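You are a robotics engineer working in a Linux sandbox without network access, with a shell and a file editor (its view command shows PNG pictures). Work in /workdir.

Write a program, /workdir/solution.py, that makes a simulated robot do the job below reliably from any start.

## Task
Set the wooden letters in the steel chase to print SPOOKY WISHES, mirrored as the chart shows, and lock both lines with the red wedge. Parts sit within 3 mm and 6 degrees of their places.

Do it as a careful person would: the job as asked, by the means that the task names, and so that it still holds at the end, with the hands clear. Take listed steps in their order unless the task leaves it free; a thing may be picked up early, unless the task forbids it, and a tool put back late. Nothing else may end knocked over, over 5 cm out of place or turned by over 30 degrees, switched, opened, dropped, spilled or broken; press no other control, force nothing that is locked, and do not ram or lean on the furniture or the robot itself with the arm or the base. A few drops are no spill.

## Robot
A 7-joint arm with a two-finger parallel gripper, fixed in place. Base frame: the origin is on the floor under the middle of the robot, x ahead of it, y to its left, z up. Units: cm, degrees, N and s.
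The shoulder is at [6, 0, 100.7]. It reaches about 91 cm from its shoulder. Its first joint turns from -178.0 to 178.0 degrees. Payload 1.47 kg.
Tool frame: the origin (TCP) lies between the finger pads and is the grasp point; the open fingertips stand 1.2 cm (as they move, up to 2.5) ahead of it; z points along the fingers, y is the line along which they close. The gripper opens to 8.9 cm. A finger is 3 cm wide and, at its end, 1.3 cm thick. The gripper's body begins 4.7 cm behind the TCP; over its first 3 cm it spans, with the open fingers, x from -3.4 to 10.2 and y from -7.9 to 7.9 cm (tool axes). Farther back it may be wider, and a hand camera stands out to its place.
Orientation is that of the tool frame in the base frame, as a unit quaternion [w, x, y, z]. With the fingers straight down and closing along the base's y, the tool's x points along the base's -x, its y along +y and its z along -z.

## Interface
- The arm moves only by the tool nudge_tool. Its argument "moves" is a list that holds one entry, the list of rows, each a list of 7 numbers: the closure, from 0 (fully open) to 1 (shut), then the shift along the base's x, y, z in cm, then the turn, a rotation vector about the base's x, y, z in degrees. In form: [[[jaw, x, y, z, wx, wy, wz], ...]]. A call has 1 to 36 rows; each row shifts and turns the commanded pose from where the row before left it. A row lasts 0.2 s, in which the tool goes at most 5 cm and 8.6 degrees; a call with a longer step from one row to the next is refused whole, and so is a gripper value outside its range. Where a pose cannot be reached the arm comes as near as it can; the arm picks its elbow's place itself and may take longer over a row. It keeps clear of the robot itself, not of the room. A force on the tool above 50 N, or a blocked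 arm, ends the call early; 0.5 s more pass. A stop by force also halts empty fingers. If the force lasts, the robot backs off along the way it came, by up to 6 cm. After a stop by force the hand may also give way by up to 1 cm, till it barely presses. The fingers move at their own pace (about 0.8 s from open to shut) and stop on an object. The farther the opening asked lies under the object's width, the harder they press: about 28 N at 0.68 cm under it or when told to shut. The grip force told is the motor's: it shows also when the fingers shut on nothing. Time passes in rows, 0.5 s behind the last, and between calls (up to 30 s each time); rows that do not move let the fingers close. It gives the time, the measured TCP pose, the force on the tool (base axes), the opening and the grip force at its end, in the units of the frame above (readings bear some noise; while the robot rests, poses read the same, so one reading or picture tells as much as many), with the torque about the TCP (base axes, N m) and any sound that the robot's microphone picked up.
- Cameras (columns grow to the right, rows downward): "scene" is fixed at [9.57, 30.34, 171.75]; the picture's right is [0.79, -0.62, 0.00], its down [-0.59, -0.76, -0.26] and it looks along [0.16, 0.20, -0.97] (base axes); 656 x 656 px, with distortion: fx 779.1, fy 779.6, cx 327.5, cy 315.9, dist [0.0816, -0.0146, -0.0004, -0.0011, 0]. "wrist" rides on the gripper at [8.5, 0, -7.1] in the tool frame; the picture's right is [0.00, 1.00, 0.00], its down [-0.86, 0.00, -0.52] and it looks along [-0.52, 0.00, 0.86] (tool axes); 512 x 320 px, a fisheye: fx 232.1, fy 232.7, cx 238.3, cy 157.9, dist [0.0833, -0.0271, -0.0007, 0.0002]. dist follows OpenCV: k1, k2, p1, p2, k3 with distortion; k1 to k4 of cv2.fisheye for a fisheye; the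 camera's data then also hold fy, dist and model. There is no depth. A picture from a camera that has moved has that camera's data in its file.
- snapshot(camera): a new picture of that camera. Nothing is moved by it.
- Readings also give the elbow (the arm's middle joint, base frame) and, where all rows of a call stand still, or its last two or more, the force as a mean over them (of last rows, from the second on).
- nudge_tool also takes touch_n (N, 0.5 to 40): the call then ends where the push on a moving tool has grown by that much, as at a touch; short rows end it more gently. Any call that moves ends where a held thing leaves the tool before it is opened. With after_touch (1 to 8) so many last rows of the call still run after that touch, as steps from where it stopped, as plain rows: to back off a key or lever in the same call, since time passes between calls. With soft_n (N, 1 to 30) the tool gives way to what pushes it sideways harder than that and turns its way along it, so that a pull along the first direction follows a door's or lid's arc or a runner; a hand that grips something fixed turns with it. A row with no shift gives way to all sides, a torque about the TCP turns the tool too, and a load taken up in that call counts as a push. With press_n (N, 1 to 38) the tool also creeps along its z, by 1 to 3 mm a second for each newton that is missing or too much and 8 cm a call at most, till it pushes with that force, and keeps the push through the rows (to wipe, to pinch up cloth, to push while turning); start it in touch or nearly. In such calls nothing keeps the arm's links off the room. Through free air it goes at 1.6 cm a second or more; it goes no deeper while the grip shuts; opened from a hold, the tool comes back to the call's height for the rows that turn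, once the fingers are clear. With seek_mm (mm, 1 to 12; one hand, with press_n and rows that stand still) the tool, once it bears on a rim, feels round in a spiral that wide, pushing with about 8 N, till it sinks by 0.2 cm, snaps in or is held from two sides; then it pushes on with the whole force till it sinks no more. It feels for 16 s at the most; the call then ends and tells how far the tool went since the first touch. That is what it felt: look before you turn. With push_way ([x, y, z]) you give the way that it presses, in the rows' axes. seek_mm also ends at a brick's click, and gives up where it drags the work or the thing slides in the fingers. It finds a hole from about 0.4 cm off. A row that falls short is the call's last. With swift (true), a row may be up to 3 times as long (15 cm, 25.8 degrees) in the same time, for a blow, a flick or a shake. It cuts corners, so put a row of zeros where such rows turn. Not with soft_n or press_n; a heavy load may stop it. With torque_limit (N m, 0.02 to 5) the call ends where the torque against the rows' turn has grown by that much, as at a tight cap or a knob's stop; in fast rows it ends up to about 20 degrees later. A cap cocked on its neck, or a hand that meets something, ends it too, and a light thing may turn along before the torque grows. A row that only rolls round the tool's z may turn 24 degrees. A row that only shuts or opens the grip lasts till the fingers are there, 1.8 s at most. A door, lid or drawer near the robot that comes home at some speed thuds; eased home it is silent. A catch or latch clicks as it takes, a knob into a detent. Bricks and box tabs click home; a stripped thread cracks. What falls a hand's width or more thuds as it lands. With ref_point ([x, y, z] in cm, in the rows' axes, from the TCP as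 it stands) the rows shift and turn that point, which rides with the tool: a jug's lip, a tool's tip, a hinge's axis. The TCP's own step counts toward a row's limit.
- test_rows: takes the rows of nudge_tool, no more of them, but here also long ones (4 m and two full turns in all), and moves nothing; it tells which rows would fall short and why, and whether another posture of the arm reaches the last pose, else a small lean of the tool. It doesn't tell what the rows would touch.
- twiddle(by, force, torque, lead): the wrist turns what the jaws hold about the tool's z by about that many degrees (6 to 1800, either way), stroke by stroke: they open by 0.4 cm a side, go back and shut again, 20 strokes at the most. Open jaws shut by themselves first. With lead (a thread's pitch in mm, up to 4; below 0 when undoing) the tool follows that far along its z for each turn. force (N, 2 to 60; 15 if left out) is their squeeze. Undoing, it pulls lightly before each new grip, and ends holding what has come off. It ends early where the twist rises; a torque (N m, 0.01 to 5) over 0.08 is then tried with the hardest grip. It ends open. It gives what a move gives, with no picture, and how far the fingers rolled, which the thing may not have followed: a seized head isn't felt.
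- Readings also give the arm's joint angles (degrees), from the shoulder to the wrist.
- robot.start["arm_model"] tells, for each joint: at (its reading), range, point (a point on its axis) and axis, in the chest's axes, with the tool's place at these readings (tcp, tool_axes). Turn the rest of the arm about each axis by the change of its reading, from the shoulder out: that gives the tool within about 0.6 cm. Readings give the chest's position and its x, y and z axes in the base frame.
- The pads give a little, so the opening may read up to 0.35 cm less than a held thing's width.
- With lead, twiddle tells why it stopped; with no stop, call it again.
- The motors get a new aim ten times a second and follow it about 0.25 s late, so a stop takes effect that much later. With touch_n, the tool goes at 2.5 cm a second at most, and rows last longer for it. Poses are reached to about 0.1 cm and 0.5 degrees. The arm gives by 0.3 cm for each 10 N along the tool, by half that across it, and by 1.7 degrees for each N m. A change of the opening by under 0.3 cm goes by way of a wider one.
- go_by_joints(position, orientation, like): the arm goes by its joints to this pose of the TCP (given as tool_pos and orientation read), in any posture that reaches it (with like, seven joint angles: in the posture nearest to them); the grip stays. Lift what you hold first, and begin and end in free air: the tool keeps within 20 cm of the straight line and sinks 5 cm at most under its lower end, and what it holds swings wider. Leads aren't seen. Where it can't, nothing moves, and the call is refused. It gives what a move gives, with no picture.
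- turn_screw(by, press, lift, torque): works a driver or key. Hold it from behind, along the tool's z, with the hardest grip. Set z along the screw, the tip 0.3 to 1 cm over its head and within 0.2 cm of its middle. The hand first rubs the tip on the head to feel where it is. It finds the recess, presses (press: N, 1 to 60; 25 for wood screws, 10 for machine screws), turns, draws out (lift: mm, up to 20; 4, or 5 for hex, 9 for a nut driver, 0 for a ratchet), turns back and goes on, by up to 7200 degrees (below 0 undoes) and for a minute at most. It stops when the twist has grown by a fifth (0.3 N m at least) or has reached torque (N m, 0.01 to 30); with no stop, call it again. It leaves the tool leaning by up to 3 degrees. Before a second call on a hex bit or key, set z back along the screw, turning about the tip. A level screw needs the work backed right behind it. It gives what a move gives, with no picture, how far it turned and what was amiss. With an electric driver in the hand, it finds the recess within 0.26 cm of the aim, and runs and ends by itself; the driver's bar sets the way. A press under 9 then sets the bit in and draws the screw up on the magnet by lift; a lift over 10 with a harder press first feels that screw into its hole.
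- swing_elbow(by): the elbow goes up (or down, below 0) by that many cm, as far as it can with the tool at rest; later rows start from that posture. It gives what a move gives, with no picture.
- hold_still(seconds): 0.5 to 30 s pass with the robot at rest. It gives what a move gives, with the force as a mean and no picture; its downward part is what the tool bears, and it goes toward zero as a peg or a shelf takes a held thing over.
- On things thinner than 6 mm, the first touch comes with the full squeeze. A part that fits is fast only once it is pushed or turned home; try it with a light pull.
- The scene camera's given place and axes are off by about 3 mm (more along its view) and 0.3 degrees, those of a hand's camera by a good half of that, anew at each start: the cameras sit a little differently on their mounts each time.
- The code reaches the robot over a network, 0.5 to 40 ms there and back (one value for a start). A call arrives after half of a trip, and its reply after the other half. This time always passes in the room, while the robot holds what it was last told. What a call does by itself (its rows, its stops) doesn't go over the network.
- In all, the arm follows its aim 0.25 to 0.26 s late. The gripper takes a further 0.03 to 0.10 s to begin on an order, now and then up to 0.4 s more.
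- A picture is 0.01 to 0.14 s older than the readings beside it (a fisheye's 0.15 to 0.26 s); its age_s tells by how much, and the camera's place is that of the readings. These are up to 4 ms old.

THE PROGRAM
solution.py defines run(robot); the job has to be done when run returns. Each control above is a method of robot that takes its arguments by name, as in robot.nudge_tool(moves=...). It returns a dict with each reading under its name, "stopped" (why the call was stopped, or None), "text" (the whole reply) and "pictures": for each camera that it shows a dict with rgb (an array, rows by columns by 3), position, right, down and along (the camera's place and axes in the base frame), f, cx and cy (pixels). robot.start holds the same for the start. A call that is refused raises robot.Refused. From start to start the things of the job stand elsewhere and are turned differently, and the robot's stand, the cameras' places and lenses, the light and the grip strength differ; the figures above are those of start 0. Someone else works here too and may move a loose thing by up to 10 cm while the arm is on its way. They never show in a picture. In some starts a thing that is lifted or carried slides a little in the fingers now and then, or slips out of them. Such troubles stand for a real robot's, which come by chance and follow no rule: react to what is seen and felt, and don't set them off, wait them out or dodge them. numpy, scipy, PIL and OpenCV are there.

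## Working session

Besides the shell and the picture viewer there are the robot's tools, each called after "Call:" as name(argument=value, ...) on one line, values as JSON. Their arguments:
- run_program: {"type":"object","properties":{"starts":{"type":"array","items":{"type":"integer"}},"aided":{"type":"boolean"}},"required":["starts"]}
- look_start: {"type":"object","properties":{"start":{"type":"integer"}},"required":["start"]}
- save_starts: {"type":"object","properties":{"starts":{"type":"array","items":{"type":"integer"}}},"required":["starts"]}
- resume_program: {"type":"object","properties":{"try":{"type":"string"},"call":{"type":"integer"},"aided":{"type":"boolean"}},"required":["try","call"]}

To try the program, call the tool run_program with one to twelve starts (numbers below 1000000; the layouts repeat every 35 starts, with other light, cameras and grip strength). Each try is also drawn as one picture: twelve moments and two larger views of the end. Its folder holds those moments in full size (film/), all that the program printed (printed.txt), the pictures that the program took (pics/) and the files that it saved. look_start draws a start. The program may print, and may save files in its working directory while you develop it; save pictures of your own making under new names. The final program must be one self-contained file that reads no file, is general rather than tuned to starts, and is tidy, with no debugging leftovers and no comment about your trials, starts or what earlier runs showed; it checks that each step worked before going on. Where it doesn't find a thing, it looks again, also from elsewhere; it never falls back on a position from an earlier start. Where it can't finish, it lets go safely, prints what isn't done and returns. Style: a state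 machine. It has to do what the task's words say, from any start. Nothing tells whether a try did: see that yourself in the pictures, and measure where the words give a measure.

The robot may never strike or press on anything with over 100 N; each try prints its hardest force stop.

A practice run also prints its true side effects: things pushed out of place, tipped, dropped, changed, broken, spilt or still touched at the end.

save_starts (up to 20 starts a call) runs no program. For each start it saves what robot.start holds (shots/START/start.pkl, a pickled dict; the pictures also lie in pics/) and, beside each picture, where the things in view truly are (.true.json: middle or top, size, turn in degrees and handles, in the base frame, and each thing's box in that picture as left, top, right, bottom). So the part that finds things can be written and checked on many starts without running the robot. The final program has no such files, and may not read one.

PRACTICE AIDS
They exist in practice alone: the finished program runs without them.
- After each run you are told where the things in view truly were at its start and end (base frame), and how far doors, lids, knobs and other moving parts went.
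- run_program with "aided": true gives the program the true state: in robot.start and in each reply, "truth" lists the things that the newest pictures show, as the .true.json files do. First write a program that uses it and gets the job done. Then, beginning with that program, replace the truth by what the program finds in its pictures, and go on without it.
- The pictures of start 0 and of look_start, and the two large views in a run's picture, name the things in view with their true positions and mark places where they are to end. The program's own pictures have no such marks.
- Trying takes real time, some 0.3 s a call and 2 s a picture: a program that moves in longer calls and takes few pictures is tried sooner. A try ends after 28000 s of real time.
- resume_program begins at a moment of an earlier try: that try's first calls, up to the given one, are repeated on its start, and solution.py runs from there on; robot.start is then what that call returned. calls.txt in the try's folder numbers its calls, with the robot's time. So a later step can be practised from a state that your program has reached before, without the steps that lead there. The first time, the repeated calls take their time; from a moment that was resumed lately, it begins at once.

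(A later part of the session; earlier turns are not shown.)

```bash
cd /workdir && cat src/f_plan.py
```

```text
# ---------------------------------------------------------------- planning

PITCHES = (0, 10, -10, 20, -20, 30, -30, 45, 60)
STEEP, SLANTING = (22, 8, 35), (-8, -25)  # the tool's pitches for looking down and from the side
DEPTHS = (0.95, 0.55, 1.4)  # of the fingertips under the top of what they grip
RELEASE = 0.4  # how far the fingers open to let go
HOVER = 2.8  # above a place in the chase: clear of the letters that stand in it
APPROACH = 3.0  # above a grasp


@dataclass
class Grasp:
    tool: np.ndarray  # in the part's frame
    width: float
    cost: float = 0.0

    @property
    def crosswise(self):
        """Whether the fingers close across the letter, so that one stands between it and the letter before."""
        return abs(self.tool[0, 1]) > 0.7


@dataclass
class Plan:
    """One part's way from where it lies to a goal: in the chase, or on the mat for a better grasp."""
    part: Part
    grasp: Grasp
    pick: np.ndarray
    goal: np.ndarray
    line: object = None
    final: bool = False
    opening: float = 0.0

    @property
    def place(self):
        """The tool's pose with the part at its goal."""
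        return self.goal @ self.grasp.tool

    def starts_at(self, tool):
        distance, angle = apart(tool, raised(self.pick, APPROACH))
        return distance < 2.5 and angle < 25


@functools.cache
def grasps_on(name, up, by_corners):
    """The ways to grip a block, or the wedge's handle, from the side that is up: by faces or by corners."""
    corners, up, grasps = SHAPES[name][-1].corners, np.array(up), []
    first, second = [axis * np.ptp(corners, axis=0) for axis in (X, Y, Z) if not axis @ up]
    ways = (first + second, first - second) if by_corners else (first, second)
    for across in [sign * unit(way) for way in ways if name != WEDGE or not way[2] for sign in (1, -1)]:
        frame = pose((corners.min(0) + corners.max(0)) / 2, np.column_stack([np.cross(across, up), across, up]))
        side, half, top = carry(inv(frame), corners).max(0)
        side = 0.5 if by_corners else side
        pad = np.array([(x, 0, finger_tip(2 * half) - back)
                        for x in np.linspace(-PAD, PAD, 30) for back in np.arange(0, 3, 0.1)])
        depths = DEPTHS if up[2] > 0 else (*DEPTHS, 2 * top - 0.6, 2 * top - 0.25)
        for pitch, depth in itertools.product(PITCHES, depths):
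            x, _, z = carry(down([0, 0, 0], 0, pitch), pad).T
            height = top - depth - z.min()
            x = x[abs(z + height) < top]
            flush = (side - 0.1 - x.max(), 0.1 - side - x.min())
            for offset in (*flush, *np.linspace(-1, 1, 5 if up[2] > 0 else 9) - x.mean()):
                held = (x + offset)[abs(x + offset) < side]
                if len(held) > 30:
                    cost = abs(pitch) * (0.02 if pitch > 0 else 0.03) + 100 / len(held) + 0.6 * abs(held.mean())
                    grasps.append(Grasp(frame @ down([offset, 0, height], 0, pitch), 2 * half, cost))
    return grasps


def grasps_of(part, by_corners=False):
    return grasps_on(part.name, tuple(nearest_axis(part.pose[2, :3])), by_corners)


def cheapest(options, extra, accept):
    """The accepted option of least cost; extra(option) adds to its given cost and is worked out on need."""
    queue = [(cost, index, False, option) for index, (cost, option) in enumerate(options) if np.isfinite(cost)]
    heapq.heapify(queue)
    while queue:
        cost, index, complete, option = heapq.heappop(queue)
        if complete and accept(option):
            return option
        if not complete and np.isfinite(cost := cost + extra(option)):
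            heapq.heappush(queue, (cost, index, True, option))
    return None


class Planner:
    """Chooses grasps, goals, viewpoints and routes that the arm reaches and that keep the hand clear."""

    def __init__(self, arm, bench):
        self.arm, self.bench = arm, bench
        self.verdicts, self.failed, self.used = {}, [], []

    def reachable(self, *stops):
        """Asks the robot, once for all poses that are much alike."""
        key = tuple(np.rint(np.array([self.arm.aim, *stops]) * [8, 8, 8, 1 / 3]).ravel())
        if key not in self.verdicts:
            self.verdicts[key] = self.arm.can_reach(list(stops))
        return self.verdicts[key]

    def mistrust(self, T):
        """What it costs that much the same tool pose has gone wrong before."""
        return 2.0 * sum(np.all(np.array(apart(T, other)) < (1.5, 12)) for other in self.failed)

    def intrusion(self, T, opening):
        """How far the hand reaches in among the desk's own things; a wrist that is bent back sticks out beyond it."""
        knuckle = ARM_ROOT + wrist_of(T) + KNUCKLE * self.arm.bent_back * unit(wrist_of(T) * [1, 1, 0])
        return self.bench.intrusion(np.vstack([hand_at(T, opening)[1], knuckle]))

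    def crowding(self, obstacles, T, opening, roomy=0.0):
        """What it costs that the hand stands so near other things; infinite where it would touch one."""
        fingers, body = hand_at(T, opening)
        near = obstacles.clearance(fingers)
        if near < 0.08:
            return np.inf
        far = obstacles.clearance(body)
        if far < 0.3:
            return np.inf
        return 4 * max(0.0, roomy - near) + 2 * max(0.0, 0.8 - far) + 3 * self.intrusion(T, opening)

    def entry(self, name, line, grasp):
        """Where a part so held goes down into the chase, how far the fingers jut out before it, and the room left."""
        if name == WEDGE:
            return self.bench.chase @ WEDGE_PLACE, 0.0, np.inf
        half, end, jut = WIDTHS[name] / 2, self.bench.line_end(line), 0.0
        if self.bench.lines[line]:
            fingers = hand_at(grasp.tool, grasp.width)[0]
            jut = fingers[fingers[:, 2] < TYPE_HIGH, 0].max(initial=half) - half
        room = end - jut - 2 * half + HALF_LENGTH
        return self.bench.in_line(line, end - jut - min(0.35, room / 2) - half), jut, room

    def pick_cost(self, plan, obstacles):
        """What the grasp costs where the part lies, and how far the fingers had best open for it."""
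        width = plan.grasp.width
        if obstacles.clearance(hand_at(plan.pick, width)[0]) < 0.08:
            return np.inf, width
        cost, opening = min((self.crowding(obstacles, plan.pick, width + spare, 0.4) + narrow, width + spare)
                            for spare, narrow in ((1.4, 0.0), (0.7, 0.35)))
        return cost + self.mistrust(plan.pick), opening

    def choose(self, part, options, held=False):
        """The best of these plans for a part; one that is held already only has to get to its goal."""
        scene, picks = self.bench.scene(part), {}
        at_pick, at_goal = Obstacles(scene + placed(part.pose, SHAPES[part.name][:-1])), Obstacles(scene)

        def extra(plan):
            key = plan.pick.tobytes()
            if key not in picks:
                picks[key] = (0.0, plan.grasp.width) if held else self.pick_cost(plan, at_pick)
            cost, plan.opening = picks[key]
            opening = plan.grasp.width + RELEASE * (not (plan.final and plan.grasp.crosswise))
            return cost + self.crowding(at_goal, raised(plan.place, 0.1), opening) if np.isfinite(cost) else cost

        def accept(plan):
            there = [] if held else [raised(plan.pick, APPROACH), plan.pick, raised(plan.pick, APPROACH)]
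            return self.reachable(*there, raised(plan.place, HOVER), plan.place)

        def effort(plan):
            ready = held or plan.starts_at(self.arm.aim)
            return plan.grasp.cost + (0 if held else strain(plan.pick)) + strain(plan.place) + 0.7 * (not ready)

        return cheapest([(cost + effort(plan), plan) for cost, plan in options], extra, accept)

    def into_chase(self, part, line, choosy):
        """A plan that sets an upright part in its place; if choosy, only with a firm grasp and room to spare."""
        options = []
        for grasp in grasps_of(part) if part.upright else []:
            for turn in (0, 180) if part.name in EITHER_WAY else (0,):
                turned = Grasp(spin(Z * turn) @ grasp.tool, grasp.width, grasp.cost)
                goal, jut, room = self.entry(part.name, line, turned)
                delicate = room < 0.8 or grasp.crosswise and grasp.cost > 0.9
                if room > 0.15 and not (choosy and delicate):
                    cost = min(4 * jut, 1.5) + 0.5 * grasp.crosswise + 2 * delicate
                    options.append((cost, Plan(part, turned, part.pose @ grasp.tool, goal, line, True)))
        return self.choose(part, options)

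    def free_spots(self, part, count=3):
        """Roomy places on the mat, within easy reach and not far from the part."""
        spots = carry(self.bench.chase, patch((11, 33), (-4, 9.5), 0, 1.5))
        others, needed = Obstacles(self.bench.scene(part)), 6.0 if part.name == WEDGE else 4.5
        room = np.array([others.distance(spot[None] + Z, needed) for spot in spots])
        stretch = np.linalg.norm((spots - ARM_ROOT)[:, :2], axis=1)
        way = np.linalg.norm(spots - part.middle, axis=1)
        cost = needed - room + 0.3 * np.maximum(abs(stretch - 53) - 7, 0) + 0.02 * way
        cost += sum(2 * (np.linalg.norm(spots - T[:3, 3], axis=1) < 4) for T in self.used)
        cost[room < needed - 2.3] = np.inf
        chosen = []
        while len(chosen) < count and np.isfinite(cost.min()):
            chosen.append((cost.min(), spots[cost.argmin()]))
            cost[np.linalg.norm(spots - chosen[-1][1], axis=1) < 4] = np.inf
        return chosen

    def onto_mat(self, part, held=None, righting=False, by_corners=False):
        """A plan that puts a part down in the open; righting turns it a quarter towards standing upright.

        A block may be let go a little short of that quarter: it sinks onto its face by itself.
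        """
        spots, options = self.free_spots(part), []
        up, shortfalls = nearest_axis(part.pose[2, :3]), (0,) if part.name == WEDGE else (0, 0.27)
        for grasp in [held] if held else grasps_of(part, by_corners):
            across, pick = nearest_axis(grasp.tool[:3, 1]), part.pose @ grasp.tool
            sides = [side for side in (np.cross(across, up), np.cross(up, across)) if side[2] > up[2]]
            for top in [unit(side + short * up) for side in sides for short in shortfalls] if righting else [up]:
                turn = pose(rotation=np.array([np.cross(across, top), across, top]))
                place = lying(part.name, turn, np.zeros(3)) @ grasp.tool
                lowest = min(points[:, 2].min() for points in hand_at(place, grasp.width))
                if lowest < 0.05 or tilt_of(place) < 118:
                    continue
                for (cost, spot), heading in itertools.product(spots, range(90, 271, 45)):
                    goal = level(spot, bearing_of(spot - ARM_ROOT) + heading) @ place @ inv(grasp.tool)
                    swing = abs(wrap(yaw_of(goal @ grasp.tool) - yaw_of(pick)))
                    cost += swing / 400 + abs(heading - 180) / 200 + 2 * max(0.0, 0.3 - lowest)
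                    options.append((cost, Plan(part, grasp, pick, goal)))
        return self.choose(part, options, held is not None)

    def ways_for(self, part):
        """Straight into the chase if that can be done; else upright, or to a better place, on the mat."""
        wanted = self.bench.wanted()
        if part.name in wanted:
            yield self.into_chase(part, wanted[part.name], choosy=not part.handled)
        if tilt_of(part.pose) > 45:
            yield self.onto_mat(part, righting=True)
        yield self.onto_mat(part)
        yield self.onto_mat(part, by_corners=True)

    def plan_for(self, part):
        """The first way that keeps the hand off the desk's own things, else the one that comes least near them."""
        risks = []
        for plan in filter(None, self.ways_for(part)):
            risk = self.intrusion(plan.pick, plan.opening)
            if risk < 0.3:
                return plan
            risks.append((risk, plan))
        return min(risks, key=lambda item: item[0])[1] if risks else None

    def push(self, part):
        """The tool's pose behind a letter in the chase, to push it along with shut fingers; or None."""
        obstacles, options = Obstacles(self.bench.scene(part)), []
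        for grasp in grasps_of(part):
            fingers = hand_at(grasp.tool, 0)[0]
            lead = fingers[fingers[:, 2] < TYPE_HIGH, 0].max(initial=-np.inf)
            if np.isfinite(lead):
                T = part.pose @ pose([-WIDTHS[part.name] / 2 - lead - 0.4, 0, 0.1]) @ grasp.tool
                tipping = 2.5 * fingers[:, 2].min()
                options.append((grasp.cost + tipping + strain(T) + apart(T, self.arm.aim)[1] / 100, T))
        ahead = pose(self.bench.chase[:3, 0] * 2)
        return cheapest(options, lambda T: self.crowding(obstacles, T, 0) + self.crowding(obstacles, ahead @ T, 0),
                        lambda T: self.reachable(raised(T, HOVER), T, ahead @ T))

    def viewpoint(self, point, distance, unlike, pitches):
        """A tool pose whose camera has a point in plain sight, from another side than the eyes in unlike; or None."""
        obstacles, options = Obstacles(self.bench.scene()), []
        for turn, pitch in itertools.product(range(0, 360, 30), pitches):
            T = down([0, 0, 0], yaw_of(self.bench.chase) + turn, pitch)
            sight = T[:3, :3] @ unit(Z - 0.4 * X)
            T[:3, 3] = point - distance * sight - T[:3, :3] @ MOUNT[:3, 3]
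            cost = strain(T) + abs(swing_between(self.arm.aim, T)) / 150 + abs(pitch - 22) / 25
            cost += sum(8 * max(0.0, 1 - np.linalg.norm(unit(point - eye) - sight)) for eye in unlike)
            options.append((cost, T))

        def extra(T):
            fingers, body = hand_at(T, self.arm.opening)
            eye = carry(T, MOUNT[:3, 3])
            hidden = cast(placed(self.bench.chart, CHART), eye, point[None])[1][0] < distance
            tight = min(obstacles.clearance(fingers), obstacles.clearance(body)) < 1.5
            return np.inf if hidden or tight or self.intrusion(T, self.arm.opening) > 0.3 else self.mistrust(T)

        return cheapest(options, extra, self.reachable)

    def route(self, goal, part=None, grasp=None):
        """The stops on a short, clear way from where the tool is to the goal, with the part that it holds."""
        start, obstacles = self.arm.aim, Obstacles(self.bench.scene(part))
        load = [] if grasp is None else [carry(inv(grasp.tool), points_of(part.name))]
        along, back = self.bench.chase[:3, :2].T

        def room(T):
            groups = hand_at(T, self.arm.opening) + [carry(T, points) for points in load]
            return min(obstacles.clearance(points) for points in groups), self.intrusion(T, self.arm.opening)

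        ends, known = [(T, *room(T)) for T in (start, goal)], {}

        def free(T, ease):
            """The hand keeps a cm off everything, or nearly as much as at an end of the way near that end."""
            near, intrusion = room(T)
            needed, allowed = 1.0, 0.0
            for end, near_there, intrusion_there in ends:
                away = ease * np.dot(apart(T, end), (1, 0.15))
                needed, allowed = min(needed, near_there + away), max(allowed, intrusion_there + min(0, 1 - 2 * away))
            return near > needed - 0.08 and intrusion < allowed + 0.2

        def clear(A, B, ease):
            key = (A.tobytes(), B.tobytes(), ease)
            if key not in known:
                known[key] = all(free(T, ease) for T in leg(A, B, 1.2, 6)[::-1])
            return known[key]

        def exits(T):
            """Steps away from an end of the way: none, off the chart's side, to the bench's edge, or both."""
            aside, ahead = pose(8 * along), pose(-back * max(0.0, self.bench.local(T[:3, 3])[1] + 3))
            return [T], [aside @ T], [ahead @ T], [aside @ T, ahead @ aside @ T]

        ways = []
        for lift, out, home in itertools.product((0, 1.2, 2.5, 5, 9, 14, 20), exits(start), exits(goal)):
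            high = [raised(T, max(start[2, 3], goal[2, 3]) + lift - T[2, 3]) for T in (start, *out, *home[::-1], goal)]
            across = high[len(out):len(out) + 2]
            ways += [[*high, goal], [*out, *across, *home[::-1], goal], [*high[1:-1], goal]]
        ways.sort(key=lambda stops: sum(apart(A, B)[0] for A, B in zip([start] + stops, stops)))
        for ease, stops in itertools.product((0.15, 0.03), ways):
            if all(clear(A, B, ease) for A, B in zip([start] + stops, stops)) and self.reachable(*stops):
                return stops
        raise Trouble("there is no clear way for the hand")
```

```bash
cd /workdir && cat src/b_things.py src/f_bench.py
```

```text
# ---------------------------------------------------------------- the things on the bench

BENCH_HEIGHT = 75.0

# The chase's frame: x towards the closed end, y towards the upper line, z up from the mat.
BACK = 19.0  # behind this line the desk's own things stand
LINES = ((2.35, "SPOOKY"), (-2.35, "WISHES"))
HALF_LENGTH, HALF_WIDTH, WALL, BAR = 6.99, 3.8, 1.3, 0.9
BED, RIM = 0.5, 1.65
HOLDER_FLOOR = 0.4
WEDGE_PLACE = pose([-6.17, 0, BED])

# A block's frame: at the middle of its foot, x across the letter, y towards its head.
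WIDTHS = dict(S=1.8, P=1.96, O=2.12, K=2.27, Y=2.03, W=3.1, I=1.33, H=2.37, E=1.89)
BODY, SHOULDER, TYPE_HIGH = 2.8, 2.15, 2.3
WEDGE = "wedge"
EITHER_WAY = ("O", "I", "H", WEDGE)  # the same after half a turn

# The raised, mirrored letters as seen from above, in hundredths of a cm.
OUTLINES = {
    "S": "-68,98 -51,110 -26,117 2,118 33,115 55,103 69,81 75,51 71,17 55,-7 33,-22 8,-36 -2,-47 "
         "0,-58 9,-61 18,-56 22,-44 73,-44 73,-101 52,-111 27,-116 -1,-118 -31,-113 -56,-98 "
         "-72,-74 -77,-44 -71,-11 -53,13 -28,29 -3,40 4,49 1,58 -9,60 -18,56 -22,46 -68,46",
    "P": "83,116 83,68 70,68 70,-66 84,-66 84,-116 -16,-116 -16,-66 2,-66 2,-23 -32,-22 -57,-13 "
         "-76,6 -84,31 -84,62 -75,92 -56,110 -27,116 / 2,68 2,19 -7,20 -16,28 -18,45 -16,60 -8,67",
    "O": "25,116 58,107 81,82 90,35 90,-35 81,-82 58,-107 25,-116 -25,-116 -58,-107 -81,-82 "
         "-90,-35 -90,35 -81,82 -58,107 -25,116 / 8,63 16,48 16,-48 8,-63 -8,-63 -16,-48 -16,48 "
         "-8,63",
    "K": "-96,116 -6,116 -6,68 -14,68 21,29 21,68 8,68 8,116 98,116 98,67 85,67 85,-67 97,-67 "
         "97,-118 7,-118 7,-67 18,-67 18,-32 8,-32 -34,-118 -99,-118 -99,-67 -82,-65 -43,24 -84,68 "
         "-96,68",
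    "Y": "-87,117 -18,117 -18,68 -22,68 -7,21 8,68 1,68 1,117 86,117 86,69 77,69 32,-37 32,-62 "
         "43,-62 43,-117 -43,-117 -43,-62 -31,-62 -31,-37 -74,69 -87,69",
    "W": "-141,117 -65,117 -65,66 -69,66 -61,-6 -41,117 28,117 48,-6 59,66 50,66 50,117 140,117 "
         "140,66 128,66 93,-117 23,-117 -2,11 -26,-117 -96,-117 -131,66 -141,66",
    "I": "52,116 52,67 38,67 38,-67 52,-67 52,-116 -52,-116 -52,-67 -38,-67 -38,67 -52,67 -52,116",
    "H": "17,20 17,66 5,66 5,116 104,116 104,68 92,68 92,-68 104,-68 104,-116 5,-116 5,-69 17,-69 "
         "17,-19 -17,-19 -17,-69 -5,-69 -5,-116 -104,-116 -104,-68 -92,-68 -92,68 -104,68 -104,116 "
         "-5,116 -5,66 -17,66 -17,20",
    "E": "-79,116 79,116 79,68 67,68 67,-63 79,-63 79,-117 -79,-117 -79,-21 -26,-21 -26,-63 3,-63 "
         "3,-13 -18,-13 -18,21 3,21 3,69 -26,69 -26,27 -79,27",
}
GLYPHS = {letter: [np.array([pair.split(",") for pair in ring.split()], float) / 100
                   for ring in rings.split("/")] for letter, rings in OUTLINES.items()}
CANVAS = grid((-2.4, 2.4), (-2.4, 2.4), TYPE_HIGH, 0.04)


@functools.cache
def glyph_image(letter):
    """A letter's ink on CANVAS."""
    fine = np.zeros((4 * len(CANVAS),) * 2, np.uint8)
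    rings = [np.int32(np.rint((ring - CANVAS[0, 0, :2]) * 100 + 1.5)) for ring in GLYPHS[letter]]
    return cv2.resize(np.float32(cv2.fillPoly(fine, rings, 1)), CANVAS.shape[:2], interpolation=cv2.INTER_AREA)


class Block(Solid):
    """A wooden block with its letter on top."""

    def __init__(self, letter):
        half = WIDTHS[letter] / 2
        super().__init__(box((-half, half), (-BODY / 2, BODY / 2), (0, SHOULDER), "wood", 0.05).corners, "wood")
        self.letter = letter

    def material_at(self, points):
        inked = read(glyph_image(self.letter), (points - CANVAS[0, 0]) / 0.04) > 0.5
        return np.where(inked & (points[:, 2] > SHOULDER - 0.02), "ink", "wood")


def chase_shape():
    long, wide = HALF_LENGTH + WALL, HALF_WIDTH + WALL
    walls = [((-long, long), (side * HALF_WIDTH, side * wide)) for side in (-1, 1)]
    walls += [((side * HALF_LENGTH, side * long), (-wide, wide)) for side in (-1, 1)]
    walls.append(((-5.17, long), (-BAR, BAR)))
    bed = box((-long + 0.3, long - 0.3), (-wide + 0.3, wide - 0.3), (0, BED), "bed")
    return [bed] + [box(xs, ys, (0, RIM), "steel", 0.09) for xs, ys in walls]


def wedge_shape():
    """The wedge's frame: at the middle of its foot, x across it, y along it."""
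    rings = ((0.31, 3.42, 0.0), (0.79, 3.7, 0.8), (0.79, 3.7, 2.2))
    body = [(i * x, j * y, z) for x, y, z in rings for i in (-1, 1) for j in (-1, 1)]
    return [Solid(body, "red"), box((-0.6, 0.6), (-1.8, 1.8), (2.2, 4.0), "red", 0.08)]


SHAPES = {WEDGE: wedge_shape(), **{letter: [Block(letter)] for letter in WIDTHS}}
CHASE = chase_shape()
HOLDER = [box(xs, ys, (0, 1.7), "wood") for side in (-1, 1)
          for xs, ys in (((side * 0.95, side * 1.95), (-4.95, 4.95)), ((-1.95, 1.95), (side * 3.95, side * 4.95)))]
HOLDER.append(box((-1.5, 1.5), (-4.5, 4.5), (0, HOLDER_FLOOR), "wood"))

ON_CHART = ("card", "slate")
CHART_FACE = pose([0, -3.65, 0]) @ spin(X * 69)
CHART = [
    Solid([(x, y, z) for x in (-13, 13) for y, z in ((-3.65, 0), (2.6, 16.3), (3, 16.3), (4.5, 0))], "card"),
    Solid(carry(CHART_FACE, list(itertools.product((-10.68, 10.68), (1.4, 14.44), (0, 0.03)))), "slate"),
]


# ---------------------------------------------------------------- the hand (tool frame)

WIDEST, PAD, FINGER = 8.9, 1.5, 1.3
MOUNT = pose([8.48, 0, -7.05]) @ spin(Y * -31.1) @ spin(Z * 90)  # the hand camera's nominal place


def down(p, yaw, pitch=0.0):
    """A tool pose with the fingers down; a positive pitch raises the camera."""
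    return level(p, yaw) @ spin(Y * 180) @ spin(Y * pitch)


def finger_tip(opening):
    """How far the tips stand ahead of the tool's origin: the fingers swing on links."""
    return np.sqrt(5.5 ** 2 - (opening / 2 - 0.92) ** 2) - 3.05


def mirrored(half_width, profile, material):
    """A left and a right body with this profile in y and z."""
    return [Solid([(x, side * y, z) for x in (-half_width, half_width) for y, z in profile], material)
            for side in (-1, 1)]


def pad_shape(opening):
    """The fingers' pads as the hand camera sees them."""
    inner, tip = opening / 2, finger_tip(opening) - 0.05
    profile = ((0, 0.06), (0.2, 0), (0.74, 0), (0, 3.7), (0.92, 3.7))
    return mirrored(PAD - 0.05, [(inner + y, tip - back) for y, back in profile], "finger")


def plate_shape(opening):
    """The plates that the pads are screwed to."""
    inner, tip = opening / 2, finger_tip(opening)
    return mirrored(1.15, list(itertools.product((inner + 0.3, inner + 1.6), (tip - 4, tip - 1.25))), "link")


def link_shape(opening):
    """What carries the fingers, as far as the hand camera sees it."""
    inner, tip = opening / 2, finger_tip(opening)
    moving = ((inner - 0.3, tip - 3.3), (inner + 2.0, tip - 3.3), (inner + 3.7, tip - 5.6), (inner - 0.3, -5))
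    outer = ((5.2, -9.0), (8.4, -7.4), (8.4, -6.0), (7.6, -4.4), (6.5, -4.4))
    body = box((-2.6, 2.6), (-5.3, 5.3), (-9, -4.4), "link")
    return [body] + mirrored(1.8, moving, "link") + mirrored(1.0, outer, "link")


@functools.cache
def hand_shape(opening):
    return pad_shape(opening) + plate_shape(opening) + link_shape(opening)


@functools.cache
def wrist_points():
    """Points on the gripper's body, the camera with its bracket, and the wrist."""
    barrel = [(5 * np.cos(a), 5 * np.sin(a), z) for a in np.radians(range(0, 360, 30)) for z in (-12, -30)]
    solids = [box((-3.5, 3.5), (-5.3, 5.3), (-12, -6), "link"), box((-5.4, -3), (-3, 3), (-12.5, -7.5), "link"),
              box((6.8, 10.2), (-1.5, 1.5), (-9.2, -5.3), "link"), box((3, 8), (-1, 1), (-12, -7.5), "link")]
    return np.concatenate([solid.surface(1.2) for solid in solids] + [Solid(barrel, "link").surface(2.0)])


@functools.cache
def hand_points(tenths):
    """Points on the fingers and on the rest of the hand, at an opening in tenths of a cm."""
    opening = tenths / 10
    inner, tip = opening / 2, finger_tip(opening)
    bulk = mirrored(PAD, list(itertools.product((inner, inner + FINGER), (tip - 3.3, tip))), "finger")
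    fingers = np.concatenate([solid.surface(0.3) for solid in bulk + plate_shape(opening)])
    links = np.concatenate([solid.surface(1.0) for solid in link_shape(opening)])
    return fingers[fingers[:, 2] > tip - 3], np.r_[links, wrist_points()]


def hand_at(T, opening):
    return [carry(T, points) for points in hand_points(round(opening * 10))]


# ---------------------------------------------------------------- what is known of the bench

@dataclass(eq=False)
class Part:
    name: str
    pose: np.ndarray
    trust: float = 0.0
    handled: bool = False
    studied: bool = False  # an S looks much the same after half a turn, so its way up is found with care

    def revise(self, name, T):
        """Takes a new reading, but keeps the way up of an S that has been studied and not moved since."""
        turn = wrap(yaw_of(T) - yaw_of(self.pose))
        self.studied &= name == self.name and abs(wrap(turn, 180)) < 20 and apart(T, self.pose)[0] < 1
        self.name, self.pose = name, T @ spin(Z * 180) if self.studied and abs(turn) > 90 else T

    @property
    def middle(self):
        return carry(self.pose, middle_of(self.name))

    @property
    def upright(self):
        return tilt_of(self.pose) < 5

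    @property
    def on_mat(self):
        return self.upright and self.pose[2, 3] < BENCH_HEIGHT + 0.2


class Bench:
    """Where the fixtures and the parts are, as far as the pictures have shown."""

    def __init__(self):
        self.chase = self.chart = self.holder = None
        self.loose, self.lines, self.wedge = [], ([], []), None
        self.disturbed = False  # since something went wrong, a part may lie on another thing or lean on it

    def fixtures(self):
        return [(T, solid) for T, solids in ((self.chase, CHASE), (self.chart, CHART), (self.holder, HOLDER))
                if T is not None for solid in solids]

    def set_parts(self):
        return self.lines[0] + self.lines[1] + [self.wedge] * (self.wedge is not None)

    def scene(self, *without):
        return self.fixtures() + [(part.pose, solid) for part in self.loose + self.set_parts() if part not in without
                                  for solid in SHAPES[part.name]]

    def local(self, points):
        return carry(inv(self.chase), points)

    def intrusion(self, points):
        """How far these points reach in among the desk's own things; over the low ones there is a little more room."""
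        _, back, height = self.local(points).T
        return max(0.0, np.max(back - BACK - np.interp(height, (10.5, 11.5, 16, 24), (0, 5, 5, 0))))

    def wanted(self):
        """The names of the parts that can go in next, each with its line."""
        letters = {word[len(done)]: line for line, ((_, word), done) in enumerate(zip(LINES, self.lines))
                   if len(done) < len(word)}
        return letters or ({} if self.wedge else {WEDGE: None})

    def missing(self):
        """The names of the parts that are still needed and not known."""
        needed = Counter("".join(word[len(done):] for (_, word), done in zip(LINES, self.lines)))
        needed[WEDGE] = self.wedge is None
        return list((needed - Counter(part.name for part in self.loose)).elements())

    def line_end(self, line):
        """How far along the chase a line is still free."""
        if not self.lines[line]:
            return HALF_LENGTH
        last = self.lines[line][-1]
        return self.local(last.pose[:3, 3])[0] - WIDTHS[last.name] / 2

    def slack(self, line):
        """The sum of the gaps in a line."""
        return HALF_LENGTH - sum(WIDTHS[part.name] for part in self.lines[line]) - self.line_end(line)

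    def in_line(self, line, along):
        return self.chase @ pose([along, LINES[line][0], BED])

    def shows(self, view, part):
        """Whether a part would lie open and near enough in this view."""
        top = part.middle + Z * 0.8
        offset = view.eye - top
        open_ = view.sample(view.clear(placed(self.chart, CHART)), top + patch((-1, 1), (-1, 1), 0, 1.0))
        return open_.mean() > 0.85 and np.linalg.norm(offset) < 40 and unit(offset)[2] > 0.5

    def sunk(self, name, T):
        """Whether a part in this pose would stand inside a fixture."""
        return Obstacles(self.fixtures()).distance(carry(T, 0.6 * points_of(name) + 0.3 * Z)) < 0

    def on_the_mat(self, view):
        """The letters that a view shows standing on the mat."""
        span, clear = min(32.0, 1.5 * (view.eye[2] - BENCH_HEIGHT)), view.clear(placed(self.chart, CHART))
        for score, letter, T in find_letters(view, clear, np.r_[view.eye[:2], BENCH_HEIGHT], span):
            if self.local(T[:3, 3])[1] < BACK + 8 and not self.sunk(letter, T):
                yield score, letter, T

    def in_the_chase(self, view):
        """The letters that a view shows standing in the free end of a line."""
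        for score, letter, T in find_letters(view, view.clear(), carry(self.chase, Z * BED), HALF_LENGTH + 1):
            x, y, _ = self.local(T[:3, 3])
            if any(abs(y - at) < 0.4 and -HALF_LENGTH < x < self.line_end(line) for line, (at, _) in enumerate(LINES)):
                yield score, letter, T

    def absorb(self, view, keep=None):
        """Brings the loose parts up to date with a view; the one to keep stays even if it doesn't show."""
        self.loose = [part for part in self.loose if part is keep or not self.shows(view, part)
                      or fills(view, part.name, part.pose, self.fixtures()) > 0.3]
        for score, letter, T in [*self.on_the_mat(view), *(self.in_the_chase(view) if self.disturbed else ())]:
            found = Part(letter, T, score - 0.004 * np.linalg.norm(view.eye - T[:3, 3]))
            rivals = [part for part in self.loose if part.upright and np.linalg.norm(part.middle - found.middle) < 1.5]
            if not self.credible(view, found, self.scene(*rivals)):
                continue
            if not rivals:
                self.loose.append(found)
            elif all(found.trust > min(part.trust, 0.82) for part in rivals):
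                rivals[0].revise(found.name, found.pose)
                rivals[0].trust = found.trust
                self.loose = [part for part in self.loose if part not in rivals[1:]]

    def credible(self, view, found, others):
        """Tells a letter that stands where it seems to from one that leans, or lies on its side or on something."""
        if fills(view, found.name, found.pose, others) < 0.65:
            return False
        if not self.disturbed:
            return True
        gap = Obstacles(others).distance(carry(raised(found.pose, 0.3), points_of(found.name)))
        return gap > (0.8 if found.on_mat else -0.25) and stands(view, found.name, found.pose, others)

    def set(self, part, line):
        self.loose.remove(part)
        if line is None:
            self.wedge = part
        else:
            self.lines[line].append(part)

    def unset(self, part):
        """Forgets a part that is not in its place; what was set after it has to come out again."""
        later = [self.wedge] * (self.wedge not in (None, part))
        for parts in self.lines:
            if part in parts:
                later += parts[parts.index(part) + 1:]
                del parts[parts.index(part):]
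        self.loose, self.wedge = [other for other in self.loose + later if other is not part], None

    def covered(self, view):
        """The places of the set letters that should be legible in this view and are not."""
        return [part.middle for part in self.lines[0] + self.lines[1]
                if self.shows(view, part) and np.linalg.norm(part.middle - view.eye) < 28
                and match_letter(view, part.name, part.pose, -0.05)[1] < 0.6]

    def strays(self, views, colour):
        """The spots near the mat where these views show an unknown thing of this colour, or one on the set letters."""
        spots = []
        for view in reversed(views):
            for spot in stray_spots(view, colour, self.scene()) + (self.covered(view) if colour == "wood" else []):
                x, y, _ = self.local(spot)
                if -30 < x < 48 and -10 < y < BACK + 4 and all(np.linalg.norm(spot - other) > 3 for other in spots):
                    spots.append(spot)
        return spots
```

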